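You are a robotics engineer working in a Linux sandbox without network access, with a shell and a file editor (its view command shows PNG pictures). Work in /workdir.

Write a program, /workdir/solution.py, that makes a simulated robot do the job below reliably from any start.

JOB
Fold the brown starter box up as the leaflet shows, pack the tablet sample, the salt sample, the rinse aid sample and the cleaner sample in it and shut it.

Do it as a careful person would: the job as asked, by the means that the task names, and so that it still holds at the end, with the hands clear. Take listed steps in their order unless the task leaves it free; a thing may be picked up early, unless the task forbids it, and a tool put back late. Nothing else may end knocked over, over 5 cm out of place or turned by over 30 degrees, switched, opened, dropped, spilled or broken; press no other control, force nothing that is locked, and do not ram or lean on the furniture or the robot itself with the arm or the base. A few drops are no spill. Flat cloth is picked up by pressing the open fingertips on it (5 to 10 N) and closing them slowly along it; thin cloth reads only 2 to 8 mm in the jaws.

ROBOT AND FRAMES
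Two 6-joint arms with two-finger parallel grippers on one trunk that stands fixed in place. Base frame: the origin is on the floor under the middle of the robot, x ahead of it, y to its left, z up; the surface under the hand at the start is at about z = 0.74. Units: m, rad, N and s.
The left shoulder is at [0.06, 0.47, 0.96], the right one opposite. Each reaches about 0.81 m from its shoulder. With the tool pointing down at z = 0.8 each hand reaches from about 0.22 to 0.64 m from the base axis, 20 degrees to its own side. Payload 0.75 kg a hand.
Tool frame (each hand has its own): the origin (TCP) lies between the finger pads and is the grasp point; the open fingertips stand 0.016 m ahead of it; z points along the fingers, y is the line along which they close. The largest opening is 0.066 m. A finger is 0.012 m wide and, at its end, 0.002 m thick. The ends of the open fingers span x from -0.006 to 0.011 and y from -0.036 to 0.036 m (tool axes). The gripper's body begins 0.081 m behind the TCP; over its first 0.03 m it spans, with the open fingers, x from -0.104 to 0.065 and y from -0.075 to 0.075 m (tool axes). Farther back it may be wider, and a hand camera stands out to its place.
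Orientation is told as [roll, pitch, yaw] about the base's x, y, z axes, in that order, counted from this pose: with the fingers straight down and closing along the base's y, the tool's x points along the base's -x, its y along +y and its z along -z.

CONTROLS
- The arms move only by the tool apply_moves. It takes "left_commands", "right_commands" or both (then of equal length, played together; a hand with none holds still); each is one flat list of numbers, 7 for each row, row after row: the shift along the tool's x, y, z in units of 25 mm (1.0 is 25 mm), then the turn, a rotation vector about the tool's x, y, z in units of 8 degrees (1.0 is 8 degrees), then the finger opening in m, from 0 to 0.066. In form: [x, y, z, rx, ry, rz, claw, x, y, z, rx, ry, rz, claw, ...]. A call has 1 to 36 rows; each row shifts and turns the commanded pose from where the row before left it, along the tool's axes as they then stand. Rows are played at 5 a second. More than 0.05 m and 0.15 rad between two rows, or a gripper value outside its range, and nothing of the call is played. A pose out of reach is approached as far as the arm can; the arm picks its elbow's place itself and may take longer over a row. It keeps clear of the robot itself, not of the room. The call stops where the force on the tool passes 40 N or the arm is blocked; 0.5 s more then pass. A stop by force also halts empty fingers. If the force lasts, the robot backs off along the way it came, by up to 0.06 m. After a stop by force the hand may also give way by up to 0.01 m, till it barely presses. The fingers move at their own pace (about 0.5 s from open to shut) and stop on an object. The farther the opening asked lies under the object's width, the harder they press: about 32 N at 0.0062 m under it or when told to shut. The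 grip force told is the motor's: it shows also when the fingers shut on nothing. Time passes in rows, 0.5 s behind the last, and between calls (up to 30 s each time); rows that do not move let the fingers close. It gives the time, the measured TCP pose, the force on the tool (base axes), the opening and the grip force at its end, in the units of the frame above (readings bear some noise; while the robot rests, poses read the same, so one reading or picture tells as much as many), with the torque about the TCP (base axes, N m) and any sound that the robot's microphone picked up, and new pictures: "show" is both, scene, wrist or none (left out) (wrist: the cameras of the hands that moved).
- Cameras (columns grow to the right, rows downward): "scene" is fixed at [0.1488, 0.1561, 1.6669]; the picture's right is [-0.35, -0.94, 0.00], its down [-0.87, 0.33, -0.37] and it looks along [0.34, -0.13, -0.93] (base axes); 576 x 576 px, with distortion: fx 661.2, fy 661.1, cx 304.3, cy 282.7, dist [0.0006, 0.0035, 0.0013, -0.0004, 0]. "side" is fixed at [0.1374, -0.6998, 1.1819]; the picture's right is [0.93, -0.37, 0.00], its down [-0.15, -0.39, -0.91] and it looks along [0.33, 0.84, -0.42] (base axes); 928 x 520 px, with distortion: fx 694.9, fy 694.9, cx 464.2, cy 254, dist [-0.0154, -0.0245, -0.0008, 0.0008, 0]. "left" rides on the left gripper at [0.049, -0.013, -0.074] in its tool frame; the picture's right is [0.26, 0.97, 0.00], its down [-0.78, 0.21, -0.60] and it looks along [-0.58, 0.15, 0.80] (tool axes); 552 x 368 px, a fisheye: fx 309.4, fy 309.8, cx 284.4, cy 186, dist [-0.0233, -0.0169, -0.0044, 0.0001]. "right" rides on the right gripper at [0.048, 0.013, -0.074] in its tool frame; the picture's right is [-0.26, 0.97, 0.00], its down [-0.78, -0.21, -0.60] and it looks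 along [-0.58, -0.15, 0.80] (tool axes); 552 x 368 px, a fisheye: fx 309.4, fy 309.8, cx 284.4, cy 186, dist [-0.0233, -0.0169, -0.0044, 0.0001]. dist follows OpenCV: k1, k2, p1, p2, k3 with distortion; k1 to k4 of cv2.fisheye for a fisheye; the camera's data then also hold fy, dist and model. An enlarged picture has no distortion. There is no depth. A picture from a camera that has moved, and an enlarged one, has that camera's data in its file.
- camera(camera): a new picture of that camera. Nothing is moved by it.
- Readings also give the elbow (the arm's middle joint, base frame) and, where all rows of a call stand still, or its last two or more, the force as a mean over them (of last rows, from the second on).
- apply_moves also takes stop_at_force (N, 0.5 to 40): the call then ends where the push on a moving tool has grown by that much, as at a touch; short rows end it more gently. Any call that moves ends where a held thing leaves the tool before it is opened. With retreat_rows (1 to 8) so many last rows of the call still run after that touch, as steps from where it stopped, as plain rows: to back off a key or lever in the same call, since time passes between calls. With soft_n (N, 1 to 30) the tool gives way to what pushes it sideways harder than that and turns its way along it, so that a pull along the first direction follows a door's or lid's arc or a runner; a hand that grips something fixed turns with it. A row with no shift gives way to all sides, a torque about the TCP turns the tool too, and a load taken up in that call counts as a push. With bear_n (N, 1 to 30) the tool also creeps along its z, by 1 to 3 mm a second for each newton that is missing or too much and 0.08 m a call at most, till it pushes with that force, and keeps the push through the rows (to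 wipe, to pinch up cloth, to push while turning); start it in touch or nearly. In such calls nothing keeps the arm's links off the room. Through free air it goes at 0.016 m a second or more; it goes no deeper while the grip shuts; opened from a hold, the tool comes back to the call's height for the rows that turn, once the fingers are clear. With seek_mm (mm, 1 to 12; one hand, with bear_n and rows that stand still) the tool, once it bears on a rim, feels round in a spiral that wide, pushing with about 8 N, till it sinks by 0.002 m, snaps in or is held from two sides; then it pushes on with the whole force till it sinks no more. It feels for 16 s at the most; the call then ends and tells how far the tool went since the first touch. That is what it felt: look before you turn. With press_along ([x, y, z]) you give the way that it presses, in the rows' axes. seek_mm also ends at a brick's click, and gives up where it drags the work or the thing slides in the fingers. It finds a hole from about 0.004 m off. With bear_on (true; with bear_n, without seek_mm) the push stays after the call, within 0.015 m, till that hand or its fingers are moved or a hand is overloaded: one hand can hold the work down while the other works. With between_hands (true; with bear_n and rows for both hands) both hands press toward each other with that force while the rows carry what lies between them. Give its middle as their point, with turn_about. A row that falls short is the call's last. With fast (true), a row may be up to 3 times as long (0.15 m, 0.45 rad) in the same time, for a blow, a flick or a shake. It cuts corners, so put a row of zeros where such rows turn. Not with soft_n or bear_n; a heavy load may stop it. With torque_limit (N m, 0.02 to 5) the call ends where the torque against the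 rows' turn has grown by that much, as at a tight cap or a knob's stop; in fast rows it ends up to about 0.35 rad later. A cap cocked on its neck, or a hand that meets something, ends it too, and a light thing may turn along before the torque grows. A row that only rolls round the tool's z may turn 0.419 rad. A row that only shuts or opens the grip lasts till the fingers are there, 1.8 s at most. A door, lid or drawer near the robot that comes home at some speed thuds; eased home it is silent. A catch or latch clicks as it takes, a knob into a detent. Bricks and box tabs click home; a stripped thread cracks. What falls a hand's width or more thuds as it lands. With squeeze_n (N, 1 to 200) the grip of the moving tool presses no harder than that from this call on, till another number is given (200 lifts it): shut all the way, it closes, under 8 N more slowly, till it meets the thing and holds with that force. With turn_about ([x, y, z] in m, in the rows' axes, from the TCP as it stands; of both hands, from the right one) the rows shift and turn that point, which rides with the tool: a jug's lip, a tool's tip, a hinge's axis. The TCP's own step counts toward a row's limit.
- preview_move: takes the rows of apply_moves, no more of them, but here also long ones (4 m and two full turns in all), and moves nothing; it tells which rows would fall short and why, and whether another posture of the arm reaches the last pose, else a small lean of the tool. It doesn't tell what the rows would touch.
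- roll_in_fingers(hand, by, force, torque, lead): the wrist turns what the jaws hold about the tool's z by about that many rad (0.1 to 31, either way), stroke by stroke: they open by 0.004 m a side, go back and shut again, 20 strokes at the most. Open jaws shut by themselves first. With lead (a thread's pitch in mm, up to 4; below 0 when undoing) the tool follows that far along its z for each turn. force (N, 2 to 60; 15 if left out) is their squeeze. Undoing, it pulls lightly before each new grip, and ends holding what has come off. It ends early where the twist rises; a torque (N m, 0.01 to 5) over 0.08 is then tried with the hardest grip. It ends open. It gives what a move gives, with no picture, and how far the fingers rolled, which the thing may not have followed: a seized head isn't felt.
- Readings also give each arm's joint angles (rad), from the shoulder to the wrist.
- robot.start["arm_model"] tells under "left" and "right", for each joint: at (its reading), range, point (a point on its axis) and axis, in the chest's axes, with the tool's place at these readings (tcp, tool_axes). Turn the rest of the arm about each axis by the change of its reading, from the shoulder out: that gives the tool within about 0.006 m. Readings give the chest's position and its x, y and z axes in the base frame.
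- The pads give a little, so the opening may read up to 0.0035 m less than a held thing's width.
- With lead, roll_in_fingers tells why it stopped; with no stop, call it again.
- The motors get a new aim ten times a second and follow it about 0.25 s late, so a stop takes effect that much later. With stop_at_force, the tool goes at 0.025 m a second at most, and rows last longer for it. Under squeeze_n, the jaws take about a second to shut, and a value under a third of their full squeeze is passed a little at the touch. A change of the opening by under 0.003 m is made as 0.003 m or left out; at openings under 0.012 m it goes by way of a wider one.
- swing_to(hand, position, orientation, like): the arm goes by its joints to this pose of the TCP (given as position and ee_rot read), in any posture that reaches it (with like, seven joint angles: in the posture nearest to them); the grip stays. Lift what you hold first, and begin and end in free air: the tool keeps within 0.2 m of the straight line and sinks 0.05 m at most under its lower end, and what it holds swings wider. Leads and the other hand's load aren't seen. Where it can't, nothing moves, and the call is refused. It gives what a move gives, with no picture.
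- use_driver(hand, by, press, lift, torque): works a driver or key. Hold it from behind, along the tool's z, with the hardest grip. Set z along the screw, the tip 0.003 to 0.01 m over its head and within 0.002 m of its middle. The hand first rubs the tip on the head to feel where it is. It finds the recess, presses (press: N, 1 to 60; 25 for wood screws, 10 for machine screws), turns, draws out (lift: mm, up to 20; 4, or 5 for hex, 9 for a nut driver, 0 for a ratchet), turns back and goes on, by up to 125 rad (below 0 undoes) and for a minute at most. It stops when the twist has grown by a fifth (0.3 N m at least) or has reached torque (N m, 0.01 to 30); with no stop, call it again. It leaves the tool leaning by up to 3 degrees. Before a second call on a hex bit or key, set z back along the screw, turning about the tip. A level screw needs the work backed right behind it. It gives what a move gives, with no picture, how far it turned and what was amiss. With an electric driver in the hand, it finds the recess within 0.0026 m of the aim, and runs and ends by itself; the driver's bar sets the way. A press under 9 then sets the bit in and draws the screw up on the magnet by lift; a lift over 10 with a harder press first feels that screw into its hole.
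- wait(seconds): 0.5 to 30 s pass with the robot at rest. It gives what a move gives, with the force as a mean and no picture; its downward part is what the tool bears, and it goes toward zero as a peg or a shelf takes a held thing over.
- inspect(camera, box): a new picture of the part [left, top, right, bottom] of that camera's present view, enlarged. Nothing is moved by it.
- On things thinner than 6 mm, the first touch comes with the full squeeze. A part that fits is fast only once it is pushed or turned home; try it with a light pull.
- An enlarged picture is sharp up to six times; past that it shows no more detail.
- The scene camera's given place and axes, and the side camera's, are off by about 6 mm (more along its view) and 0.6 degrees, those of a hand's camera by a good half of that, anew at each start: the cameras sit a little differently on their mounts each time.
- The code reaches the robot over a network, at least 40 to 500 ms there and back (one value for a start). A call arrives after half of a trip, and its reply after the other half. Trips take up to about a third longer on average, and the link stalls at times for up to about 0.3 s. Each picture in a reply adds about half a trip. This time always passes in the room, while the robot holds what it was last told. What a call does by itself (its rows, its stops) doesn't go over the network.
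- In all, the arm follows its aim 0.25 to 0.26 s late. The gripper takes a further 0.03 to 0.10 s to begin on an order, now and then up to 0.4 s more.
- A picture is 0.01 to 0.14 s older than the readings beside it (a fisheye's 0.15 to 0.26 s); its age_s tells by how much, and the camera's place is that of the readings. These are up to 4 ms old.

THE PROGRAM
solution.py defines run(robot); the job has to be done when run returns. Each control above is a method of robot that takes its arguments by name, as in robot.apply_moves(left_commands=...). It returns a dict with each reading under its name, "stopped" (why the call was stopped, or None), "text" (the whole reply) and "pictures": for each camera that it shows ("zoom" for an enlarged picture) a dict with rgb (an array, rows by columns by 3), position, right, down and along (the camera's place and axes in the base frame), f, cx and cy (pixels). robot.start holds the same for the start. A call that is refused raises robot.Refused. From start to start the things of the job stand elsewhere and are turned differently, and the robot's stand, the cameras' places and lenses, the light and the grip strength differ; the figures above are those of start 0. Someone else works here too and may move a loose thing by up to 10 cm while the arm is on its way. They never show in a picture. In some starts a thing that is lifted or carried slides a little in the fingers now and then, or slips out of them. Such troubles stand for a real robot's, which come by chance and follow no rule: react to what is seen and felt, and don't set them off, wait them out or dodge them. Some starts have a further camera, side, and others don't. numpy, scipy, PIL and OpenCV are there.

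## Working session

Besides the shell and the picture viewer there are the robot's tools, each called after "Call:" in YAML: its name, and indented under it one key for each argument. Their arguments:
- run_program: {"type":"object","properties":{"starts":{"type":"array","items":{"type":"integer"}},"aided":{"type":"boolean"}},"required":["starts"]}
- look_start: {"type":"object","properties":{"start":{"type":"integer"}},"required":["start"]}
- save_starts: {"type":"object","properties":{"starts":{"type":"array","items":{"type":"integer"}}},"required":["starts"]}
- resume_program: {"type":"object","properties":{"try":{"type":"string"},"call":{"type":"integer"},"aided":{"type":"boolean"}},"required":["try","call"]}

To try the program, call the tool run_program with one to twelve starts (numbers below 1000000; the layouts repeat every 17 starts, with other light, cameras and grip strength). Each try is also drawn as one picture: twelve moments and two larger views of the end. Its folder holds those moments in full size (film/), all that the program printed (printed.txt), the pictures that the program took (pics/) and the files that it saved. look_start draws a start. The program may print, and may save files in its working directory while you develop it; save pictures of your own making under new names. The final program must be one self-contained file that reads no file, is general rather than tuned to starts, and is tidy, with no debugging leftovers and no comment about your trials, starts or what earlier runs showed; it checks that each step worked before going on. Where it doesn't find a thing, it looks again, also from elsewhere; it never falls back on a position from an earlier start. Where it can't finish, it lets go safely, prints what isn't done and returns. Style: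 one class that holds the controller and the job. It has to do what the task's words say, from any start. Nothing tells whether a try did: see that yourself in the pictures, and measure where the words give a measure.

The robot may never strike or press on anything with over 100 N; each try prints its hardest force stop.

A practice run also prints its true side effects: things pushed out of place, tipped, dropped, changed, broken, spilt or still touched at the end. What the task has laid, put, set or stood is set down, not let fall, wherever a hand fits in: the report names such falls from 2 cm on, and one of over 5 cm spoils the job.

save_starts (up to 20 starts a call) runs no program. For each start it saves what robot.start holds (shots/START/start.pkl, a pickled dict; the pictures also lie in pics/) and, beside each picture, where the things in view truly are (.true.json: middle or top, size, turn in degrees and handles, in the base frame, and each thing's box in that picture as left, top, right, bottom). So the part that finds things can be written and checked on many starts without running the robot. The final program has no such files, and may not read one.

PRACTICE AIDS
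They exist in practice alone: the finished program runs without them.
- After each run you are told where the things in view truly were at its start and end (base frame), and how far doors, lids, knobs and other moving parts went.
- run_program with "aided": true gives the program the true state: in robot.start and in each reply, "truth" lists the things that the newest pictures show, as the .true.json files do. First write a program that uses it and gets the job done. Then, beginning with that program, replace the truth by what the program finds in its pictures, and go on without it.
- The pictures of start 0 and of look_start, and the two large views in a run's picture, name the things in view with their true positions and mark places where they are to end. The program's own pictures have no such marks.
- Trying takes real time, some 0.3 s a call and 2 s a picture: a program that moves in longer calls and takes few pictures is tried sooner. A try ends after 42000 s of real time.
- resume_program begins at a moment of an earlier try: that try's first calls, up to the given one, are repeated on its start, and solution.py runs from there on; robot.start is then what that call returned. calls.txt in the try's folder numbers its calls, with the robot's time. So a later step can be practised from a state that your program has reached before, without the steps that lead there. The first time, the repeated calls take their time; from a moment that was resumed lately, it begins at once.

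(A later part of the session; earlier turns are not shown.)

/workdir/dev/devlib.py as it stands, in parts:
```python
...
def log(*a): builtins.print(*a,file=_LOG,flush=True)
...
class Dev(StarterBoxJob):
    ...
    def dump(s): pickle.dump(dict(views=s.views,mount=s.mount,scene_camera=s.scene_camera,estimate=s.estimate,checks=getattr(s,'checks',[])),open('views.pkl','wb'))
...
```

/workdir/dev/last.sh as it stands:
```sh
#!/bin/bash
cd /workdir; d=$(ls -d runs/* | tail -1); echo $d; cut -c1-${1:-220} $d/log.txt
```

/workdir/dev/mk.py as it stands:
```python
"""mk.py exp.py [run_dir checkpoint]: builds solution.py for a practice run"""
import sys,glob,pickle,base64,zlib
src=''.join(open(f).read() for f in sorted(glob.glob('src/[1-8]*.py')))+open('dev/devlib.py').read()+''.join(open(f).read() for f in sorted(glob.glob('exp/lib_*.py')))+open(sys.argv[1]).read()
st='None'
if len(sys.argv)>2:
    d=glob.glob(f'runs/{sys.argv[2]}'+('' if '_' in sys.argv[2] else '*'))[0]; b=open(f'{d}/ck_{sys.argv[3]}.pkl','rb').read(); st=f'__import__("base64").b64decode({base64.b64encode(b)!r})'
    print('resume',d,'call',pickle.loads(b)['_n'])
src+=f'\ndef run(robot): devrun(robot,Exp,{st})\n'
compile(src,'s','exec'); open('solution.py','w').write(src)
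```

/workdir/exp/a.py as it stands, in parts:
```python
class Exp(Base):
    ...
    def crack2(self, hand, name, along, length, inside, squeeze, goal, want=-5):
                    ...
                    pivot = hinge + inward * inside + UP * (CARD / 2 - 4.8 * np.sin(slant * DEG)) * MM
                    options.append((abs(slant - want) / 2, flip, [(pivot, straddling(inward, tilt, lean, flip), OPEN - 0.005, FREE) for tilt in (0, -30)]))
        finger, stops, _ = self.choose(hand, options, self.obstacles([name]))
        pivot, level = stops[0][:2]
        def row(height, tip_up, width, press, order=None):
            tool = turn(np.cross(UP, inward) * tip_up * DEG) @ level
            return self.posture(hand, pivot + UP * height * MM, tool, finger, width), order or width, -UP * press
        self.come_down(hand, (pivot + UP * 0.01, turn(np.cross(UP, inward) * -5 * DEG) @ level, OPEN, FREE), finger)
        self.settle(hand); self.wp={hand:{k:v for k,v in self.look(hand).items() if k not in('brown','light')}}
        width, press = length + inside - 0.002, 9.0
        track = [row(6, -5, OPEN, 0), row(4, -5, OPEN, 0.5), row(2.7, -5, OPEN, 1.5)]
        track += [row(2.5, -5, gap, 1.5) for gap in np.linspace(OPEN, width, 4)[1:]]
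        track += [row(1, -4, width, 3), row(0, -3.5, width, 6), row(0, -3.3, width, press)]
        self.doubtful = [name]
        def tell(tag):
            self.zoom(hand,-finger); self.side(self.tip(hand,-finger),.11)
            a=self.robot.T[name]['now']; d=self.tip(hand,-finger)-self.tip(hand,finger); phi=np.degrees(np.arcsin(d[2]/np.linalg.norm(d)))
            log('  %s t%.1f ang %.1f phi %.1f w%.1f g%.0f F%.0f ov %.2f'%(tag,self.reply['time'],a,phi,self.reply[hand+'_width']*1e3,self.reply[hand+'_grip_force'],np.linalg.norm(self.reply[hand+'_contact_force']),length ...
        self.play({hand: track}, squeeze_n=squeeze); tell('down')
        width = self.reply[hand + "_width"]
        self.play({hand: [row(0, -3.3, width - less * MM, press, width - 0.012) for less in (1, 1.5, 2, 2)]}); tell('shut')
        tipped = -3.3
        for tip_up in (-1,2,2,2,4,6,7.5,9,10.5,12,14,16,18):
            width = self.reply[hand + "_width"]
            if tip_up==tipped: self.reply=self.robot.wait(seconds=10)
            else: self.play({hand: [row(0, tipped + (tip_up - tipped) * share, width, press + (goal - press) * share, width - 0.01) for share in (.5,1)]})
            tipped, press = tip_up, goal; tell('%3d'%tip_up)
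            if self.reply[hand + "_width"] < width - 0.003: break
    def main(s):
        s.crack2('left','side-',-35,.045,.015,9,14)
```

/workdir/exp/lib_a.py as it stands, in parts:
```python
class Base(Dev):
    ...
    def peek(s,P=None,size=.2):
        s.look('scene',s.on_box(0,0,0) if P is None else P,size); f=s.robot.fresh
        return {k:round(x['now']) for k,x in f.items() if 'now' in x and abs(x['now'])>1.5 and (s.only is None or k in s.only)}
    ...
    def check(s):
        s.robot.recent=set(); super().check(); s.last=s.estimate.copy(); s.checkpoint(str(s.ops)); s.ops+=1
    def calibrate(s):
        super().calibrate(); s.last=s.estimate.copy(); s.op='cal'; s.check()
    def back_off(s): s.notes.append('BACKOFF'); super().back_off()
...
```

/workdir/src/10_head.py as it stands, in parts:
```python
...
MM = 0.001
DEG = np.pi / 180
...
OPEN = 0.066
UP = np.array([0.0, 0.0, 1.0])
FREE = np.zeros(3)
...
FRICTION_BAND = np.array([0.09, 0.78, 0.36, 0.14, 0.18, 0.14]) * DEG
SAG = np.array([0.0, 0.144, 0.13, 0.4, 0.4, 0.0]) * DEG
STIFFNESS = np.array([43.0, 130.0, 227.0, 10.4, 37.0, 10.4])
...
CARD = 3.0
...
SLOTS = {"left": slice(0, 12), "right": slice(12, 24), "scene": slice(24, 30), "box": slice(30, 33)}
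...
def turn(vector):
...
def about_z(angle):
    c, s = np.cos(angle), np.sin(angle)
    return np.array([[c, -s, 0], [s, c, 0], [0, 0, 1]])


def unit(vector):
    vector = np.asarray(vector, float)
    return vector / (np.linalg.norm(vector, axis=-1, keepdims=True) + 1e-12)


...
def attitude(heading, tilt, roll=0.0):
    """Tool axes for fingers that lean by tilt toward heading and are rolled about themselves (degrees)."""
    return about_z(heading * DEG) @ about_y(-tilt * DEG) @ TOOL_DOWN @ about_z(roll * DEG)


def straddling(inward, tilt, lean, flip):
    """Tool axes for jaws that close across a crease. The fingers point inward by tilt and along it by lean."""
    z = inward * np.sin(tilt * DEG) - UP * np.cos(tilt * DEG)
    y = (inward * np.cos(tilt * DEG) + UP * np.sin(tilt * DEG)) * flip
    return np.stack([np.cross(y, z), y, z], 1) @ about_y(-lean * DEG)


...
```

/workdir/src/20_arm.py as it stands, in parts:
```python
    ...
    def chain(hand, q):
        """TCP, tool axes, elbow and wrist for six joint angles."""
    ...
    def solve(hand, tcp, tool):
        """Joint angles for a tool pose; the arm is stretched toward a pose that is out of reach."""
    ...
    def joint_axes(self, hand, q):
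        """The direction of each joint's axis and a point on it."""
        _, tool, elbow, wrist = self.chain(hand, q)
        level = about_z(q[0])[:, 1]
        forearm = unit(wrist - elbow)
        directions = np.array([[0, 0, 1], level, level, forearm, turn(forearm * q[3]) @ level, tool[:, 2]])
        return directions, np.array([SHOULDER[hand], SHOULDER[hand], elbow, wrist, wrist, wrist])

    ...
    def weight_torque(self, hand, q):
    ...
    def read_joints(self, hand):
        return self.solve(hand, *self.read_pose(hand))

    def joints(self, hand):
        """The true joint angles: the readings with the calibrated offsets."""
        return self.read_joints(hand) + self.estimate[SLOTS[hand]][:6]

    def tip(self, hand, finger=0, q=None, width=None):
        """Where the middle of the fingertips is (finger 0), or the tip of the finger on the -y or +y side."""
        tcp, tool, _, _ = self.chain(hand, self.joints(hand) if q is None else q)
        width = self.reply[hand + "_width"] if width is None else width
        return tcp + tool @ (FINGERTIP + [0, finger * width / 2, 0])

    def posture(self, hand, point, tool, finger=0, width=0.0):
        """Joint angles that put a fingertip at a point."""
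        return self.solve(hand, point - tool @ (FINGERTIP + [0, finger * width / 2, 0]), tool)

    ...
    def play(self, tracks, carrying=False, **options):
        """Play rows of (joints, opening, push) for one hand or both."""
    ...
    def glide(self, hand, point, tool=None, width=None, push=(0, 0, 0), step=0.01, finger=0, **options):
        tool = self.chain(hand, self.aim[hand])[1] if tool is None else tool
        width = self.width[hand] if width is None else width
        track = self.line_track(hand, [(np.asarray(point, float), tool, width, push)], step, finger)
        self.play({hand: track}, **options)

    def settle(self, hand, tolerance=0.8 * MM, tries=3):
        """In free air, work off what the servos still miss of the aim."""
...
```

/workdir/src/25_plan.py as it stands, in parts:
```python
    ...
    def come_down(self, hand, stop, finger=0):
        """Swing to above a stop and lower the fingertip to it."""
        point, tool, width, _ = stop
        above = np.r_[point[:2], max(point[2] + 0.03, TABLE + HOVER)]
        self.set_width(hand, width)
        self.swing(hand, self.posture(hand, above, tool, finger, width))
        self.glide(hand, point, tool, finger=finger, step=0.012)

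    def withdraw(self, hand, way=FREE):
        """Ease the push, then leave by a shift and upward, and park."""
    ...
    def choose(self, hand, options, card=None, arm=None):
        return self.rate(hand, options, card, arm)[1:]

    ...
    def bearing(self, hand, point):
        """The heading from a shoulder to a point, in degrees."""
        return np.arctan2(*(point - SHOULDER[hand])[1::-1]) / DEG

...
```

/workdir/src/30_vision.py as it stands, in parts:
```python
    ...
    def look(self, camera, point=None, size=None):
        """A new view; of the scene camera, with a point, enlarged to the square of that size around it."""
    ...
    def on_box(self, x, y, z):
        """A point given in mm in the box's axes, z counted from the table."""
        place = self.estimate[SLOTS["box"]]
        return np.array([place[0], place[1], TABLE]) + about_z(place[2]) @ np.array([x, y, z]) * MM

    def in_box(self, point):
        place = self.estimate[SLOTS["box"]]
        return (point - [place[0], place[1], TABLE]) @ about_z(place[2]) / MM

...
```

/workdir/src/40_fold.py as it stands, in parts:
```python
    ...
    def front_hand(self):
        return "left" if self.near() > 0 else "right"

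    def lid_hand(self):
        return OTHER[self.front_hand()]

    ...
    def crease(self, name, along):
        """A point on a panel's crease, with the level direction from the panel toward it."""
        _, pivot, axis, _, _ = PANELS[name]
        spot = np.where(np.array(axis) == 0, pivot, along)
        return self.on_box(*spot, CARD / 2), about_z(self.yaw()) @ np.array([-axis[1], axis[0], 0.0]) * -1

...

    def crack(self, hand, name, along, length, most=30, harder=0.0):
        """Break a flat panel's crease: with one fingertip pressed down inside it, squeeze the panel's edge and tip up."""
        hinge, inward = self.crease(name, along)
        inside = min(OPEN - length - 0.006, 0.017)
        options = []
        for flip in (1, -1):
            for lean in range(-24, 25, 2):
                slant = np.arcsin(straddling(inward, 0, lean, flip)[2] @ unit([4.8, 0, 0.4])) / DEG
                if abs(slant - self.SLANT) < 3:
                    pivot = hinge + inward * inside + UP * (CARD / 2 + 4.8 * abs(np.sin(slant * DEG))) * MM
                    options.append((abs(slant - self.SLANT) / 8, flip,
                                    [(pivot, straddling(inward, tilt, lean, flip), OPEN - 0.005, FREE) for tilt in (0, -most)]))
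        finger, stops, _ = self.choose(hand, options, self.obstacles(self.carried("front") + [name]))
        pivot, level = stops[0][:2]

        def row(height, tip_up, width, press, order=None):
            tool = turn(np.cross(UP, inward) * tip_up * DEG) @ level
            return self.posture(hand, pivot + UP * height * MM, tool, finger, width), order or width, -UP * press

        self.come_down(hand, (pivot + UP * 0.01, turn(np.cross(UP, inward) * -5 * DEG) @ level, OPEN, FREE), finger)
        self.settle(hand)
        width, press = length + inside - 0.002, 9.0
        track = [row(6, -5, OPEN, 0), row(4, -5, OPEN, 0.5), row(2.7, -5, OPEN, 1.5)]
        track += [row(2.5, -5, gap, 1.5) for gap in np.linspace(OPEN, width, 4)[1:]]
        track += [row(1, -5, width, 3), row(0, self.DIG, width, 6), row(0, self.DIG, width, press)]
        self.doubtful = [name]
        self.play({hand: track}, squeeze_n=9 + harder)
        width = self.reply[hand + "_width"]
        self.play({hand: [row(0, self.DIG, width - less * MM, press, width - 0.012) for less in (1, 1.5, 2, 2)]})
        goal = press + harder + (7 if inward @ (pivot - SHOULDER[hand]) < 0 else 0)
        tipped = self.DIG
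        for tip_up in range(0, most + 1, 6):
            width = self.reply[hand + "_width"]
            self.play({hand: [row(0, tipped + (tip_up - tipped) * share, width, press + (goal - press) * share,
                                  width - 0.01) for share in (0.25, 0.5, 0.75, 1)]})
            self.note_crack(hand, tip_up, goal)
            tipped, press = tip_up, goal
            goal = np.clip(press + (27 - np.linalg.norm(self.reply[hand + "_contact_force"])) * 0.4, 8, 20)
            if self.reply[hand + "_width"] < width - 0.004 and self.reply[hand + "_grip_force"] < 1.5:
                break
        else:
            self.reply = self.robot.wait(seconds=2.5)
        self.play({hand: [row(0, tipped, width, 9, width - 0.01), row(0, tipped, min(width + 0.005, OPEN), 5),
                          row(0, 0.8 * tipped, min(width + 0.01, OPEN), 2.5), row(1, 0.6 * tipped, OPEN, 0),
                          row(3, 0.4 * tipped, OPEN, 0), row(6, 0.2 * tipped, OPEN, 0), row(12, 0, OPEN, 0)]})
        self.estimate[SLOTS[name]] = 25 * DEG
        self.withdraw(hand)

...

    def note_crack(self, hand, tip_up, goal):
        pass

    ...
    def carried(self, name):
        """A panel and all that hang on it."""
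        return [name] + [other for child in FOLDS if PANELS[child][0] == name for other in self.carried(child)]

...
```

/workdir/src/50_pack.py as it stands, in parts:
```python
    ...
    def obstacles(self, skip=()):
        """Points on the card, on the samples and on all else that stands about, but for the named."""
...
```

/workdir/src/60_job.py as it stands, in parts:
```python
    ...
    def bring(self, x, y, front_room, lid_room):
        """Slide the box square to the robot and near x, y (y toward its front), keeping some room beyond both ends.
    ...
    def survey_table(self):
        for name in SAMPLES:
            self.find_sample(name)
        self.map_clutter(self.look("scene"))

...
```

```bash
cd /workdir; p=runs/064_start3/pics; python3 - <<'E'
import cv2,numpy as np
p='/workdir/runs/064_start3/pics/%d_zoom.png'
A=[cv2.resize(cv2.imread(p%k),(390,260),interpolation=cv2.INTER_AREA) for k in (136,143,154,160)]
B=[cv2.resize(cv2.imread(p%k),(390,260),interpolation=cv2.INTER_AREA) for k in (137,144,155,161)]
M=np.vstack([np.hstack(A),np.hstack(B)]); M=(255*(M/255.)**.6).astype(np.uint8); cv2.imwrite('/workdir/view/a.png',M)
E
```

```text
(no output)
```

View /workdir/view/a.png

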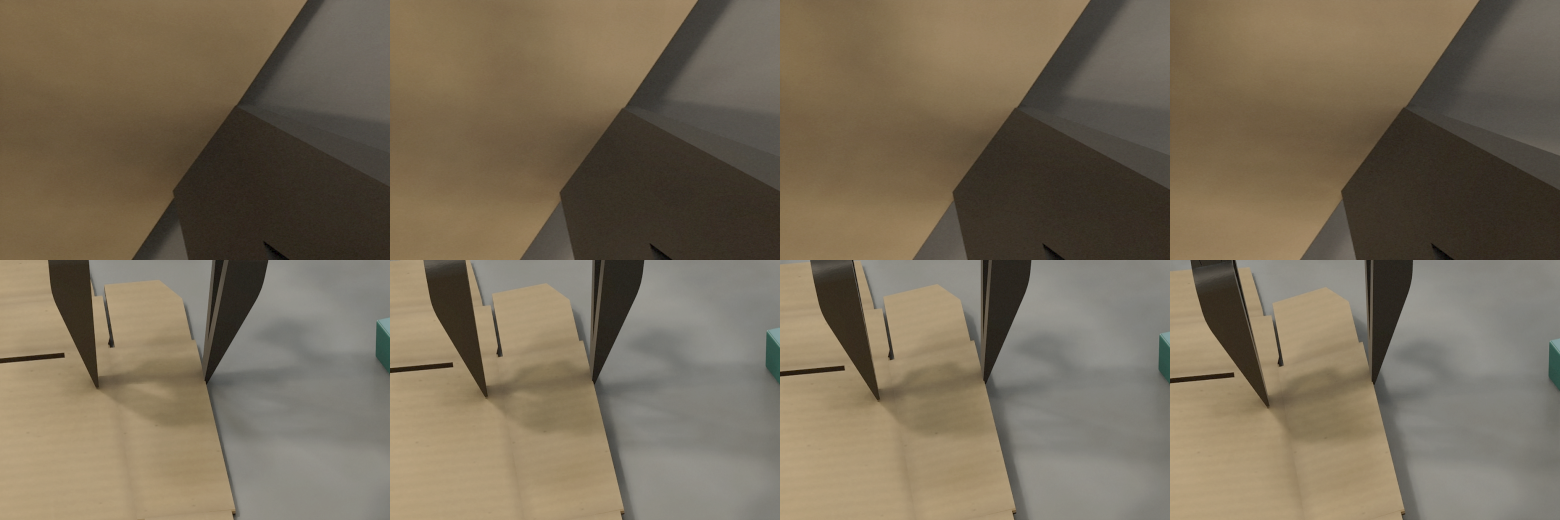

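```bash
cd /workdir; python3 - <<'E'
s=open('exp/a.py').read()
a=s.index("        def tell(tag):"); b=s.index("        self.play({hand: track}, squeeze_n=squeeze)")
s=s[:a]+'''        def tell(tag):
            q=self.read_joints(hand); tau=(self.solve(hand,*self.sent[hand])-q+SAG*self.weight_torque(hand,q))*STIFFNESS
            qq=self.joints(hand); D,P=self.joint_axes(hand,qq); ax=np.stack([inward,np.cross(UP,inward),UP],1)
            J=np.hstack([np.cross(D,self.tip(hand,f)-P)@ax for f in (finger,-finger)])
            y=self.chain(hand,qq)[1][:,1]*finger@ax; g=self.reply[hand+'_grip_force']
            A=np.vstack([J/(FRICTION_BAND*STIFFNESS)[:,None],np.r_[-y,y]/2/1.,np.eye(6)/np.array([20,20,20,20,20,4])]); b=np.r_[tau/(FRICTION_BAND*STIFFNESS),g/1.,np.zeros(6)]
            f=np.linalg.lstsq(A,b,rcond=None)[0]
            self.peek(self.tip(hand)); a=self.robot.T[name]['now']
            log(' %s a%.0f w%.1f g%.0f F%.0f'%(tag,a,self.reply[hand+'_width']*1e3,g,np.linalg.norm(self.reply[hand+'_contact_force'])),'tau',tau.round(2),'in',f[:3].round(1),'out',f[3:].round(1),'yaw%.1f'%self.robot.T['box']['yaw'])
'''+s[b:]
s=s.replace("; self.wp={hand:{k:v for k,v in self.look(hand).items() if k not in('brown','light')}}","").replace("(-1,2,2,2,4,6,7.5,9,10.5,12,14,16,18)","(-1,2,4,6,7.5,9,10.5,12,15,18,22,26)")
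s=s.replace("    def main(s):","""        self.play({hand: [row(0, tipped, width, 9, width - 0.01), row(0, tipped, min(width + 0.005, OPEN), 5), row(0, 0.8 * tipped, min(width + 0.01, OPEN), 2.5), row(1, 0.6 * tipped, OPEN, 0), row(3, 0.4 * tipped, OPEN, 0), row(6, 0.2 * tipped, OPEN, 0), row(12, 0, OPEN, 0)]})
        self.withdraw(hand); self.check()
    def main(s):""")+"        s.crack2('right','wing-',196,.0375,.017,9,14)\n"
open('exp/a.py','w').write(s)
E
python3 dev/mk.py exp/a.py 057_start3 2
```

```text
resume runs/057_start3 call 99
```

Call:
resume_program:
  try: "runs/057_start3"
  call: 99
  aided: true

```text
start 3: the program ran to its end; ended at 212 s after 70 calls; force stops 0; side effects: none; picture: runs/065_start3/film.png
truly, at the start (base frame, m): brown starter box middle [0.395, -0.025, 0.741], turned 179.0 degrees; tablet sample middle [0.606, -0.083, 0.749], turned 175.0 degrees; brown starter box inside top [0.395, -0.026, 0.743], turned 179.0 degrees; salt sample middle [0.604, 0.042, 0.749], turned -166.0 degrees; rinse aid sample middle [0.677, -0.167, 0.749], turned -104.0 degrees; cleaner sample middle [0.595, -0.258, 0.749], turned 136.0 degrees; brown starter box front wall middle [0.396, 0.07, 0.741], turned to -0.0 degrees (shut 90.0, open 0.0); brown starter box wall top middle [0.396, 0.096, 0.741], turned to -0.0 degrees (shut 90.0, open 0.0); brown starter box right front ear middle [0.282, 0.074, 0.741], turned to -0.0 degrees (shut 90.0, open 0.0); brown starter box lid middle [0.392, -0.208, 0.741], turned to -0.0 degrees (shut 90.0, open 0.0); brown starter box inner wall middle [0.397, 0.121, 0.741], turned to 0.0 degrees (shut 90.0, open 0.0); brown starter box right side middle [0.28, -0.023, 0.741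], turned to 0.0 degrees (shut 90.0, open 0.0); brown starter box lid flap middle [0.391, -0.292, 0.741], turned to 0.0 degrees (shut 90.0, open 0.0); brown starter box right lid wing middle [0.288, -0.209, 0.741], turned to 0.0 degrees (shut 90.0, open 0.0); brown starter box back wall middle [0.393, -0.119, 0.741], turned to -0.0 degrees (shut 90.0, open 0.0); brass hose adapter middle [0.358, 0.212, 0.759], turned -90.0 degrees
truly, at the end (base frame, m): brown starter box middle [0.338, 0.004, 0.742], turned -180.0 degrees; tablet sample middle [0.606, -0.083, 0.749], turned 175.0 degrees; brown starter box inside top [0.338, 0.002, 0.743], turned -180.0 degrees; salt sample middle [0.604, 0.042, 0.749], turned -166.0 degrees; rinse aid sample middle [0.677, -0.167, 0.749], turned -104.0 degrees; cleaner sample middle [0.595, -0.258, 0.749], turned 136.0 degrees; green flow restrictor middle [0.353, 0.33, 0.746], turned -90.0 degrees; inlet valve body middle [0.452, 0.44, 0.765], turned -90.0 degrees; yellow strainer middle [0.348, 0.275, 0.75], turned -90.0 degrees; brown starter box lid flap middle [0.339, -0.264, 0.742], turned to 0.1 degrees (shut 90.0, open 0.0); orange coil middle [0.446, 0.311, 0.755], turned -95.0 degrees; bamboo tray middle [0.423, -0.563, 0.751], turned -90.0 degrees; steel plunger middle [0.433, 0.588, 0.765], turned -90.0 degrees; brass hose adapter middle [0.358, 0.212, 0.759], turned -90.0 degrees; plunger block middle [0.433, 0.61, 0.748], turned -90.0 degrees; blue coil middle [0.446, 0.229, 0.755], turned -83.0 degrees
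truly, parts that move: brown starter box front wall turns from 90 (shut) to 0 (open) degrees: -0 at the start, -0 to -0 on the way, -0 at the end; brown starter box wall top turns from 90 (shut) to 0 (open) degrees: -0 at the start, -0 to 0.1 on the way, 0.1 at the end; brown starter box right front ear turns from 90 (shut) to 0 (open) degrees: -0 at the start, -0 to -0 on the way, 0 at the end; brown starter box lid turns from 90 (shut) to 0 (open) degrees: -0 at the start, -0 to -0 on the way, 0 at the end; brown starter box inner wall turns from 90 (shut) to 0 (open) degrees: 0 at the start, 0 to 0 on the way, -0 at the end; brown starter box right side turns from 90 (shut) to 0 (open) degrees: 0 at the start, 0 to 0 on the way, 0 at the end; brown starter box lid flap turns from 90 (shut) to 0 (open) degrees: 0 at the start, 0 to 0.1 on the way, 0.1 at the end; brown starter box right lid wing turns from 90 (shut) to 0 (open) degrees: 0 at the start, 0 to 0 on the way, 0 at the end
```

```bash
cd /workdir; dev/last.sh | tr -s ' '
```

```text
runs/065_start3
 down a0 w57.0 g0 F16 tau [-0.1 3.42 2.62 0.04 0.25 -0.07] in [ 0.5 0.8 -3.4] out [ 0.6 -1.6 -1.9] yaw-179.0
 shut a0 w55.7 g10 F23 tau [-0.2 3.46 2.5 0.04 0.27 -0.06] in [-9.3 0.8 -4.7] out [10.7 -1.6 -0.9] yaw-179.0
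 -1 a2 w55.4 g9 F25 tau [-0.2 5.06 8.53 0.06 -0.35 -0.03] in [-9.3 1.4 -8.4] out [ 8.6 -0. -5.2] yaw-179.0
 2 a6 w55.4 g9 F25 tau [-0.39 5.95 5.26 0.07 0.26 -0.11] in [ -8.4 2. -12.3] out [10.2 -2.7 0.4] yaw-179.0
 4 a8 w55.2 g8 F25 tau [-0.51 5.2 7.83 0.07 -0.13 -0.16] in [ -8.3 3.8 -17.4] out [ 9.3 -3.1 2.5] yaw-179.0
 6 a10 w55.2 g8 F25 tau [-0.55 4.83 9.35 0.04 -0.3 -0.17] in [ -9. 4.5 -19.7] out [ 9.5 -3.1 3.4] yaw-179.0
 7 a12 w55.0 g8 F24 tau [-0.61 5.57 6.83 0.04 0.1 -0.18] in [ -8.1 3.9 -20. ] out [10. -3.9 6. ] yaw-179.0
 9 a13 w55.0 g7 F25 tau [-0.66 5.91 5.67 0.01 0.33 -0.17] in [ -7.7 3.4 -19.9] out [10.4 -4.1 7.3] yaw-179.0
 10 a0 w46.0 g0 F22 tau [-0.37 5.53 6.29 -0.07 -0.17 -0.04] in [ -1.7 2.1 -16.5] out [ 1.4 -0.7 2.8] yaw-179.0
 2 c136 t179 | => @343,3,-179 d[-6, -2, 1]
 down a0 w54.1 g0 F11 tau [ 0.2 2.32 3.19 -0.02 -0.06 0.02] in [ 0.6 -0.3 -7.1] out [0.4 0.5 0.1] yaw-179.0
 shut a0 w53.6 g8 F8 tau [ 0.2 2.34 3.19 -0.02 -0.06 0.02] in [-7.4 -0.4 -7.5] out [8.3 0.4 0.3] yaw-179.0
 -1 a3 w53.1 g7 F20 tau [ 0.26 4.36 5.28 -0.05 -0.25 0.07] in [ -6.5 -1.2 -15.4] out [7.7 1.2 1.8] yaw-179.0
 2 a7 w53.1 g7 F21 tau [ 0.39 4.07 6.11 -0.05 -0.24 0.16] in [ -6.4 -2.5 -23. ] out [8.4 2.7 7.9] yaw-179.0
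 4 a10 w52.9 g6 F20 tau [ 0.37 4.34 5.44 0.01 -0.04 0.13] in [ -6.2 -1.9 -19.8] out [8.3 2.3 6.5] yaw-179.0
 6 a13 w52.7 g6 F21 tau [ 0.42 4.22 6.03 0. -0.1 0.18] in [ -6.7 -2.8 -24.3] out [ 9. 3.1 10.6] yaw-179.0
 7 a14 w52.7 g5 F21 tau [0.44 4.29 5.86 0.03 0.01 0.18] in [ -6.3 -2.6 -23.6] out [ 8.9 3. 11. ] yaw-179.0
 9 a16 w52.4 g9 F20 tau [ 0.53 4.06 6.87 -0.02 -0.14 0.28] in [-11.5 -4.2 -30.4] out [14.7 4.6 17.9] yaw-179.0
 10 a0 w42.3 g0 F20 tau [ 0.22 4.55 4.4 0.06 -0.08 0.06] in [ -1.8 -1.1 -16.4] out [2.1 0.7 5.4] yaw-179.0
 3 c169 t212 | => @338,4,-180 d[-5, 1, -1]
```

```bash
cd /workdir; python3 - <<'E'
p='src/40_fold.py'; s=open(p).read()
a=s.index("    def crack(self"); b=s.index("    def note_crack")
s=s[:a]+'''    def crack(self, hand, name, along, length, most=30, harder=0.0):
        """Break a flat panel's crease: with one fingertip pressed down inside it, squeeze the panel's edge and tip up."""
        hinge, inward = self.crease(name, along)
        inside, axis = min(OPEN - length - 0.006, 0.017), np.cross(UP, inward)
        options = []
        for flip in (1, -1):
            for lean in range(-24, 25, 2):
                slant = np.arcsin(straddling(inward, 0, lean, flip)[2] @ unit([4.8, 0, 0.4])) / DEG
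                pivot = hinge + inward * inside + UP * (CARD / 2 + 4.8 * abs(np.sin(slant * DEG))) * MM
                options.append((abs(abs(slant + 2) - 8) / 4, flip,
                                [(pivot, straddling(inward, tilt, lean, flip), OPEN - 0.005, FREE) for tilt in (0, -most)]))
        finger, stops, _ = self.choose(hand, options, self.obstacles(self.carried("front") + [name]))
        pivot, level = stops[0][:2]
        skew = 0.0

        def row(height, tip_up, width, inner=0.0, outer=0.0, order=None):
            """The inner and the outer fingertip press down with so many N."""
            tool = turn(axis * tip_up * DEG) @ about_z(skew) @ level
            q = self.posture(hand, pivot + UP * height * MM, tool, finger, width)
            torque = np.cross(tool[:, 1] * finger * width / 2, UP * (outer - inner))
            return q + self.joint_axes(hand, q)[0] @ torque / STIFFNESS, order or width, -UP * (inner + outer)

        def stand():
            """Aiming from where the hand really stands keeps side loads off the pinched edge."""
            across = self.chain(hand, self.joints(hand))[1][:, 1] * finger
            return self.tip(hand, finger), np.arcsin(across @ axis), self.reply[hand + "_width"]

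        self.come_down(hand, (pivot + UP * 0.01, turn(axis * -5 * DEG) @ level, OPEN, FREE), finger)
        self.settle(hand)
        width, press = length + inside - 0.002, self.PRESS + harder
        track = [row(6, -5, OPEN), row(4, -5, OPEN, 0, 0.5), row(2.7, -5, OPEN, 0, 1.5)]
        track += [row(2.5, -5, gap, 0, 1.5) for gap in np.linspace(OPEN, width, 4)[1:]]
        track += [row(1, -4, width, 1, 2), row(0, -3.3, width, 4, 2.5), row(0, -3.1, width, 6, 2.5)]
        self.doubtful = [name]
        self.play({hand: track}, squeeze_n=self.SQUEEZE + harder)
        pivot, skew, width = stand()
        self.play({hand: [row(0, -3.1, width, press, 2.5)] * 2
                   + [row(0, -3.1, width - less * MM, press, 2.5, width - 0.012) for less in (0.5, 1, 1, 1)]})
        tipped = -3.1
        for tip_up in (-2, 1, 4, 7, 10, *range(14, most + 1, 4)):
            pivot, skew, width = stand()
            self.play({hand: [row(0, tipped + (tip_up - tipped) * share, width, press, -1.5, width - 0.01)
                              for share in (0.5, 1)]})
            self.note_crack(hand, tip_up, 0)
            tipped = tip_up
            if self.reply[hand + "_width"] < width - 0.004 and self.reply[hand + "_grip_force"] < 1.5:
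                break
        else:
            self.reply = self.robot.wait(seconds=2.5)
        pivot, skew, width = stand()
        self.play({hand: [row(0, tipped, width, 9, 0, width - 0.01), row(0, tipped, min(width + 0.005, OPEN), 5),
                          row(0, 0.8 * tipped, min(width + 0.01, OPEN), 2.5), row(1, 0.6 * tipped, OPEN),
                          row(3, 0.4 * tipped, OPEN), row(6, 0.2 * tipped, OPEN), row(12, 0, OPEN)]})
        self.estimate[SLOTS[name]] = 20 * DEG
        self.withdraw(hand)

    PRESS, SQUEEZE = 11, 12

'''+s[b:]
open(p,'w').write(s)
E
cat > exp/a.py <<'E'
class Exp(Base):
    def note_crack(s,h,a,P):
        q=s.read_joints(h); tau=(s.solve(h,*s.sent[h])-q+SAG*s.weight_torque(h,q))*STIFFNESS
        s.notes.append('%.0f/%.0f/%.0f/%.0f'%(s.reply[h+'_width']*1e3,s.reply[h+'_grip_force'],np.linalg.norm(s.reply[h+'_contact_force']),tau[5]*100))
    def main(s):
        if not s.ops: s.calibrate(); s.survey_table()
        near, far = ("+", "-")[::s.near()]; F,B=s.front_hand(),s.lid_hand()
        for i,(x,hand,name,along,L,most) in enumerate(((.35,F,'side'+far,-35,.045,30),(.35,B,'wing'+far,196,.0375,30),(.385,B,'flap',0,.0365,30),(.395,F,'side'+near,-35,.045,30),(.395,F,'inner',0,.042,36),(.4,B,'wing'+near,196,.0375,30))):
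            if s.bring(x,.03,.19,.32): s.check()
            try: s.crack(hand,name,along,L,most)
            except Setback: s.back_off()
            s.check()
E
python3 dev/mk.py exp/a.py 057_start3 2
```

```text
resume runs/057_start3 call 99
```

Call:
resume_program:
  try: "runs/057_start3"
  call: 99
  aided: true

```text
start 3: the program ran to its end; ended at 436 s after 191 calls; force stops 2, the hardest at 48 N; side effects: none; picture: runs/066_start3/film.png
truly, at the start (base frame, m): brown starter box middle [0.395, -0.025, 0.741], turned 179.0 degrees; tablet sample middle [0.606, -0.083, 0.749], turned 175.0 degrees; brown starter box inside top [0.395, -0.026, 0.743], turned 179.0 degrees; salt sample middle [0.604, 0.042, 0.749], turned -166.0 degrees; rinse aid sample middle [0.677, -0.167, 0.749], turned -104.0 degrees; cleaner sample middle [0.595, -0.258, 0.749], turned 136.0 degrees; brown starter box front wall middle [0.396, 0.07, 0.741], turned to -0.0 degrees (shut 90.0, open 0.0); brown starter box wall top middle [0.396, 0.096, 0.741], turned to -0.0 degrees (shut 90.0, open 0.0); brown starter box right front ear middle [0.282, 0.074, 0.741], turned to -0.0 degrees (shut 90.0, open 0.0); brown starter box lid middle [0.392, -0.208, 0.741], turned to -0.0 degrees (shut 90.0, open 0.0); brown starter box inner wall middle [0.397, 0.121, 0.741], turned to 0.0 degrees (shut 90.0, open 0.0); brown starter box right side middle [0.28, -0.023, 0.741], turned to 0.0 degrees (shut 90.0, open 0.0); brown starter box lid flap middle [0.391, -0.292, 0.741], turned to 0.0 degrees (shut 90.0, open 0.0); brown starter box right lid wing middle [0.288, -0.209, 0.741], turned to 0.0 degrees (shut 90.0, open 0.0); brown starter box back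 wall middle [0.393, -0.119, 0.741], turned to -0.0 degrees (shut 90.0, open 0.0); brass hose adapter middle [0.358, 0.212, 0.759], turned -90.0 degrees
truly, at the end (base frame, m): brown starter box middle [0.402, 0.002, 0.742], turned -179.0 degrees; tablet sample middle [0.606, -0.083, 0.749], turned 175.0 degrees; brown starter box inside top [0.402, 0.0, 0.743], turned -179.0 degrees; salt sample middle [0.604, 0.042, 0.749], turned -166.0 degrees; rinse aid sample middle [0.677, -0.167, 0.749], turned -104.0 degrees; cleaner sample middle [0.595, -0.258, 0.749], turned 136.0 degrees; green flow restrictor middle [0.353, 0.33, 0.746], turned -90.0 degrees; inlet valve body middle [0.452, 0.44, 0.765], turned -90.0 degrees; yellow strainer middle [0.348, 0.275, 0.75], turned -90.0 degrees; bamboo tray middle [0.423, -0.563, 0.751], turned -90.0 degrees; orange coil middle [0.446, 0.311, 0.755], turned -95.0 degrees; steel plunger middle [0.433, 0.588, 0.765], turned -90.0 degrees; brown starter box lid flap middle [0.405, -0.266, 0.742], turned to 0.1 degrees (shut 90.0, open 0.0); brass hose adapter middle [0.358, 0.212, 0.759], turned -90.0 degrees; plunger block middle [0.433, 0.61, 0.748], turned -90.0 degrees; brown starter box right lid wing middle [0.301, -0.185, 0.747], turned to 17.7 degrees (shut 90.0, open 0.0)
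truly, parts that move: brown starter box front wall turns from 90 (shut) to 0 (open) degrees: -0 at the start, -0.1 to -0 on the way, -0 at the end; brown starter box wall top turns from 90 (shut) to 0 (open) degrees: -0 at the start, -0 to 23.9 on the way, 7.3 at the end; brown starter box right front ear turns from 90 (shut) to 0 (open) degrees: -0 at the start, -0 to -0 on the way, 0 at the end; brown starter box lid turns from 90 (shut) to 0 (open) degrees: -0 at the start, -0 to -0 on the way, 0 at the end; brown starter box inner wall turns from 90 (shut) to 0 (open) degrees: 0 at the start, 0 to 16.5 on the way, 2.8 at the end; brown starter box right side turns from 90 (shut) to 0 (open) degrees: 0 at the start, 0 to 35.4 on the way, 15.2 at the end; brown starter box lid flap turns from 90 (shut) to 0 (open) degrees: 0 at the start, 0 to 0.1 on the way, 0.1 at the end; brown starter box right lid wing turns from 90 (shut) to 0 (open) degrees: 0 at the start, 0 to 39 on the way, 17.7 at the end
```

```bash
cd /workdir; dev/last.sh | tr -s ' '
```

```text
runs/066_start3
 STOP call 105 stopped in row 4 (left hand): the force on the tool passed its limit at 40 
 2 c118 t167 crack side- | BACKOFF => 
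 3 c142 t202 crack wing- | 49/10/17/16 49/10/16/22 48/10/17/21 48/9/15/30 38/0/15/17 => 
 4 c158 t236 drag | => @383,2,180 
 STOP call 166 stopped in row 3 (right hand): the force on the tool passed its limit at 48
 5 c179 t263 crack flap | BACKOFF => 
 6 c209 t308 crack side+ | 51/10/28/-8 51/10/27/-8 51/10/27/-2 51/10/27/1 50/10/27/10 50/10/28/16 50/10/28/20 50/10/27/20 49/10/28/25 49/10/30/26 => side+15 @387,3,180 d[3, -1, 0]
 7 c240 t353 crack inner | 55/10/27/2 55/10/27/5 54/9/26/4 54/10/25/-1 54/10/26/-6 54/9/23/-10 54/10/27/-11 53/10/27/-15 53/10/29/-15 52/10/28/-16 49/8/23/-8 => top7 inner3 @387,-1,180 d[0, -4, 0]
 8 c258 t387 drag | => @399,0,-180 
 9 c290 t436 crack wing+ | 45/10/25/12 45/10/26/3 45/10/26/-0 45/10/28/-1 44/10/27/-7 44/10/28/-4 44/10/25/-11 43/10/26/-11 43/10/26/-10 40/9/27/1 => wing+18 @402,2,-179 d[3, 2, 1]
```

```bash
cd /workdir; cat > exp/a.py <<'E'
class Exp(Base):
    spy=None
    def play(s,tracks,carrying=False,**o):
        if not s.spy: return super().play(tracks,carrying,**o)
        h,name,along=s.spy; tr=tracks[h]; parts=[tr] if len(tr)!=6 else [tr[:1],tr[2:3],tr[3:4]]
        for t in parts:
            try: super().play({h:t},carrying,**o)
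            finally:
                q=s.read_joints(h); tau=(s.solve(h,*s.sent[h])-q+SAG*s.weight_torque(h,q))*STIFFNESS
                hinge,inward=s.crease(name,along); ax=np.stack([inward,np.cross(UP,inward),UP],1); qq=s.joints(h); D,P=s.joint_axes(h,qq)
                J=np.hstack([np.cross(D,s.chain(h,qq)[0]-P),D]); W=-np.linalg.solve(J,tau); rd=J@np.r_[s.reply[h+'_contact_force'],s.reply[h+'_wrist_torque']]
                log(len(t),'w%.1f g%.0f'%(s.reply[h+'_width']*1e3,s.reply[h+'_grip_force']),'F',(s.reply[h+'_contact_force']@ax).round(),'est',(W[:3]@ax).round(),'tau',tau.round(2),'read',-rd.round(2),'hd',s.heading[h][:3].round().astype(int),'tips',((s.tip(h,1)-hinge)@ax*1e3).round(1),((s.tip(h,-1)-hinge)@ax*1e3).round(1))
    def settle(s,*a): sp,s.spy=s.spy,None; super().settle(*a); s.spy=s.want
    def withdraw(s,*a): s.spy=None; super().withdraw(*a)
    def main(s):
        s.want=('left','side-',-35)
        try: s.crack('left','side-',-35,.045,14)
        except Setback: s.spy=None; s.back_off()
        s.check()
        s.want=('right','flap',0)
        s.crack('right','flap',0,.0365,14)
E
python3 dev/mk.py exp/a.py 057_start3 2
```

```text
resume runs/057_start3 call 99
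```

Call:
resume_program:
  try: "runs/057_start3"
  call: 99
  aided: true

```text
start 3: the program ran to its end; ended at 178 s after 27 calls; force stops 2, the hardest at 47 N; side effects: starter box lid is still touched; picture: runs/067_start3/film.png
truly, at the start (base frame, m): brown starter box middle [0.395, -0.025, 0.741], turned 179.0 degrees; tablet sample middle [0.606, -0.083, 0.749], turned 175.0 degrees; brown starter box inside top [0.395, -0.026, 0.743], turned 179.0 degrees; salt sample middle [0.604, 0.042, 0.749], turned -166.0 degrees; rinse aid sample middle [0.677, -0.167, 0.749], turned -104.0 degrees; cleaner sample middle [0.595, -0.258, 0.749], turned 136.0 degrees; brown starter box front wall middle [0.396, 0.07, 0.741], turned to -0.0 degrees (shut 90.0, open 0.0); brown starter box wall top middle [0.396, 0.096, 0.741], turned to -0.0 degrees (shut 90.0, open 0.0); brown starter box right front ear middle [0.282, 0.074, 0.741], turned to -0.0 degrees (shut 90.0, open 0.0); brown starter box lid middle [0.392, -0.208, 0.741], turned to -0.0 degrees (shut 90.0, open 0.0); brown starter box inner wall middle [0.397, 0.121, 0.741], turned to 0.0 degrees (shut 90.0, open 0.0); brown starter box right side middle [0.28, -0.023, 0.741], turned to 0.0 degrees (shut 90.0, open 0.0); brown starter box lid flap middle [0.391, -0.292, 0.741], turned to 0.0 degrees (shut 90.0, open 0.0); brown starter box right lid wing middle [0.288, -0.209, 0.741], turned to 0.0 degrees (shut 90.0, open 0.0); brown starter box back wall middle [0.393, -0.119, 0.741], turned to -0.0 degrees (shut 90.0, open 0.0); brass hose adapter middle [0.358, 0.212, 0.759], turned -90.0 degrees
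truly, at the end (base frame, m): brown starter box middle [0.345, 0.004, 0.742], turned -179.0 degrees; tablet sample middle [0.606, -0.083, 0.749], turned 175.0 degrees; brown starter box inside top [0.345, 0.003, 0.743], turned -179.0 degrees; salt sample middle [0.604, 0.042, 0.749], turned -166.0 degrees; rinse aid sample middle [0.677, -0.167, 0.749], turned -104.0 degrees; cleaner sample middle [0.595, -0.258, 0.749], turned 136.0 degrees; brown starter box lid flap middle [0.35, -0.263, 0.742], turned to 0.2 degrees (shut 90.0, open 0.0); brown starter box lid middle [0.349, -0.179, 0.741], turned to 0.0 degrees (shut 90.0, open 0.0); brown starter box right lid wing middle [0.245, -0.183, 0.742], turned to 0.1 degrees (shut 90.0, open 0.0); brown starter box left lid wing middle [0.453, -0.18, 0.742], turned to 0.1 degrees (shut 90.0, open 0.0); brown starter box back wall middle [0.347, -0.09, 0.742], turned to -0.0 degrees (shut 90.0, open 0.0); brown starter box right back ear middle [0.233, -0.091, 0.742], turned to 0.0 degrees (shut 90.0, open 0.0); brown starter box left back ear middle [0.461, -0.087, 0.742], turned to 0.0 degrees (shut 90.0, open 0.0); green flow restrictor middle [0.353, 0.33, 0.746], turned -90.0 degrees; inlet valve body middle [0.452, 0.44, 0.765], turned -90.0 degrees; yellow strainer middle [0.348, 0.275, 0.75], turned -90.0 degrees
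truly, parts that move: brown starter box front wall turns from 90 (shut) to 0 (open) degrees: -0 at the start, -0 to -0 on the way, 0 at the end; brown starter box wall top turns from 90 (shut) to 0 (open) degrees: -0 at the start, -0 to 0.1 on the way, 0.1 at the end; brown starter box right front ear turns from 90 (shut) to 0 (open) degrees: -0 at the start, -0 to -0 on the way, 0 at the end; brown starter box lid turns from 90 (shut) to 0 (open) degrees: -0 at the start, -0 to -0 on the way, 0 at the end; brown starter box inner wall turns from 90 (shut) to 0 (open) degrees: 0 at the start, 0 to 0 on the way, -0 at the end; brown starter box right side turns from 90 (shut) to 0 (open) degrees: 0 at the start, 0 to 0 on the way, 0 at the end; brown starter box lid flap turns from 90 (shut) to 0 (open) degrees: 0 at the start, 0 to 0.2 on the way, 0.2 at the end; brown starter box right lid wing turns from 90 (shut) to 0 (open) degrees: 0 at the start, 0 to 0.1 on the way, 0.1 at the end
EXC
```

```bash
cd /workdir; dev/last.sh 300 | tr -s ' ' | sed 's/\. / /g; s/\.\]/]/g'
```

```text
runs/067_start3
9 w56.8 g0 F [-12 12 9] est [-14 14 5] tau [-0.08 3.31 3.47 0.1 0.08 0.01] read [-0.56 8.39 7.2 0.47 2.9 0.06] hd [-1 -1 1] tips [-45.6 -2.7 -2 ] [11.2 -2.7 0.3]
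 STOP call 105 stopped in row 1 (left hand): the force on the tool passed its limit at 40 
1 w57.0 g0 F [-2 2 1] est [-0 0 0] tau [ 0 0 0 -0 -0 0] read [ 0.12 1.25 1.17 0 0.54 -0.06] hd [0 0 0] tips [-45.8 -2.2 -2 ] [11.2 -2.5 0.3]
 2 c118 t167 crack side- | BACKOFF => @345,4,-179 d[-4, -1, 1]
9 w52.7 g0 F [-7 7 20] est [-6 7 12] tau [ 0.18 4.2 -0.28 -0.02 0.16 -0.04] read [ 0.56 5.88 -0.21 -0.01 -0.99 0.02] hd [ 1 1 -1] tips [15.7 1.8 0.5] [-37 2 -2.1]
1 w52.4 g0 F [ 1 -1 40] est [ 6 -9 19] tau [ 0.01 6.17 5.53 -0.03 -0.16 -0.04] read [-0.04 14.72 8.1 -0.44 1.38 -0.07] hd [-1 1 1] tips [15.3 1.6 0.3] [-37 1.7 -2.2]
 STOP call 126 stopped in row 1 (right hand): the force on the tool passed its limit at 47
1 w51.5 g6 F [ 1 -1 2] est [-0 0 0] tau [ 0 0 -0 0 -0 0] read [-0.03 1.15 1.02 -0.15 0.38 -0.06] hd [0 0 0] tips [15.2 1.8 0.6] [-36.3 1.9 -2.1]
2.5, width - 0.012) for less in (0.5, 1, 1, 1)]})
 ^^^^^^^^^^^^^^^^^^^^^^^^^^^^^^^^^^^^^^^^^^^^^^^^^^^^^^^^^^^^^^^^^^^^^^^^^^^^^^^^^^^^^^^^^^^
 File "solution.py", line 1760, in play
 try: super().play({h:t},carrying,**o)
 ~~~~~~~~~~~~^^^^^^^^^^^^^^^^^^^^
 File "solution.py", line 306, in play
 raise Setback(stopped.split(";")[0])
<run_path>.Setback: stopped in row 1 (right hand): the force on the tool passed its limit at 47 N (the readings are from after the stop)
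```

```bash
cd /workdir; cat > exp/a.py <<'E'
class Exp(Base):
    def play(s,tracks,carrying=False,**o):
        super().play(tracks,carrying,**o)
        for h in tracks: s.D.append((h,s.solve(h,*s.sent[h]),s.read_joints(h),s.joints(h),s.reply[h+'_contact_force'],s.reply[h+'_wrist_torque']))
    def main(s):
        s.D=[]
        try:
          for h,spot,tilt,veer in(('left',(0,-30),10,0),('left',(-60,30),40,30),('right',(0,200),30,-40),('right',(-50,100),15,0)):
            p=s.on_box(*spot,3); tool=attitude(s.bearing(h,p)+veer,tilt)
            s.come_down(h,(p+UP*.01,tool,0.0,FREE)); s.settle(h)
            for P in (0,1,2,4,6,8,6,4,2,0):
                s.glide(h,p,push=-UP*P); log(h,P,np.round(s.reply[h+'_contact_force']),'z%.1f'%s.in_box(s.tip(h))[2])
            s.withdraw(h)
        finally: pickle.dump(s.D,open('D.pkl','wb'))
E
python3 dev/mk.py exp/a.py 057_start3 2
```

```text
resume runs/057_start3 call 99
```

Call:
resume_program:
  try: "runs/057_start3"
  call: 99

```text
start 3: the program ran to its end; ended at 216 s after 66 calls; force stops 0; side effects: none; picture: runs/068_start3/film.png
truly, at the start (base frame, m): brown starter box middle [0.395, -0.025, 0.741], turned 179.0 degrees; tablet sample middle [0.606, -0.083, 0.749], turned 175.0 degrees; brown starter box inside top [0.395, -0.026, 0.743], turned 179.0 degrees; salt sample middle [0.604, 0.042, 0.749], turned -166.0 degrees; rinse aid sample middle [0.677, -0.167, 0.749], turned -104.0 degrees; cleaner sample middle [0.595, -0.258, 0.749], turned 136.0 degrees; brown starter box front wall middle [0.396, 0.07, 0.741], turned to -0.0 degrees (shut 90.0, open 0.0); brown starter box wall top middle [0.396, 0.096, 0.741], turned to -0.0 degrees (shut 90.0, open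 0.0); brown starter box right front ear middle [0.282, 0.074, 0.741], turned to -0.0 degrees (shut 90.0, open 0.0); brown starter box lid middle [0.392, -0.208, 0.741], turned to -0.0 degrees (shut 90.0, open 0.0); brown starter box inner wall middle [0.397, 0.121, 0.741], turned to 0.0 degrees (shut 90.0, open 0.0); brown starter box right side middle [0.28, -0.023, 0.741], turned to 0.0 degrees (shut 90.0, open 0.0); brown starter box lid flap middle [0.391, -0.292, 0.741], turned to 0.0 degrees (shut 90.0, open 0.0); brown starter box right lid wing middle [0.288, -0.209, 0.741], turned to 0.0 degrees (shut 90.0, open 0.0); brown starter box back wall middle [0.393, -0.119, 0.741], turned to -0.0 degrees (shut 90.0, open 0.0); brass hose adapter middle [0.358, 0.212, 0.759], turned -90.0 degrees
truly, at the end (base frame, m): brown starter box middle [0.353, 0.005, 0.742], turned -180.0 degrees; tablet sample middle [0.606, -0.083, 0.749], turned 175.0 degrees; brown starter box inside top [0.353, 0.003, 0.743], turned -180.0 degrees; salt sample middle [0.604, 0.042, 0.749], turned -166.0 degrees; rinse aid sample middle [0.677, -0.167, 0.749], turned -104.0 degrees; cleaner sample middle [0.595, -0.258, 0.749], turned 136.0 degrees; green flow restrictor middle [0.353, 0.33, 0.746], turned -90.0 degrees; inlet valve body middle [0.452, 0.44, 0.765], turned -90.0 degrees; yellow strainer middle [0.348, 0.275, 0.75], turned -90.0 degrees; brown starter box lid flap middle [0.354, -0.263, 0.742], turned to 0.1 degrees (shut 90.0, open 0.0); bamboo tray middle [0.423, -0.563, 0.751], turned -90.0 degrees; orange coil middle [0.446, 0.311, 0.755], turned -95.0 degrees; steel plunger middle [0.433, 0.588, 0.765], turned -90.0 degrees; brass hose adapter middle [0.358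, 0.212, 0.759], turned -90.0 degrees; plunger block middle [0.433, 0.61, 0.748], turned -90.0 degrees; blue coil middle [0.446, 0.229, 0.755], turned -83.0 degrees
truly, parts that move: brown starter box front wall turns from 90 (shut) to 0 (open) degrees: -0 at the start, -0 to -0 on the way, 0 at the end; brown starter box wall top turns from 90 (shut) to 0 (open) degrees: -0 at the start, -0 to 0.1 on the way, 0.1 at the end; brown starter box right front ear turns from 90 (shut) to 0 (open) degrees: -0 at the start, -0 to -0 on the way, 0 at the end; brown starter box lid turns from 90 (shut) to 0 (open) degrees: -0 at the start, -0 to 0.1 on the way, 0.1 at the end; brown starter box inner wall turns from 90 (shut) to 0 (open) degrees: 0 at the start, 0 to 0 on the way, -0 at the end; brown starter box right side turns from 90 (shut) to 0 (open) degrees: 0 at the start, 0 to 0 on the way, 0 at the end; brown starter box lid flap turns from 90 (shut) to 0 (open) degrees: 0 at the start, 0 to 0.1 on the way, 0.1 at the end; brown starter box right lid wing turns from 90 (shut) to 0 (open) degrees: 0 at the start, 0 to 0.1 on the way, 0.1 at the end
```

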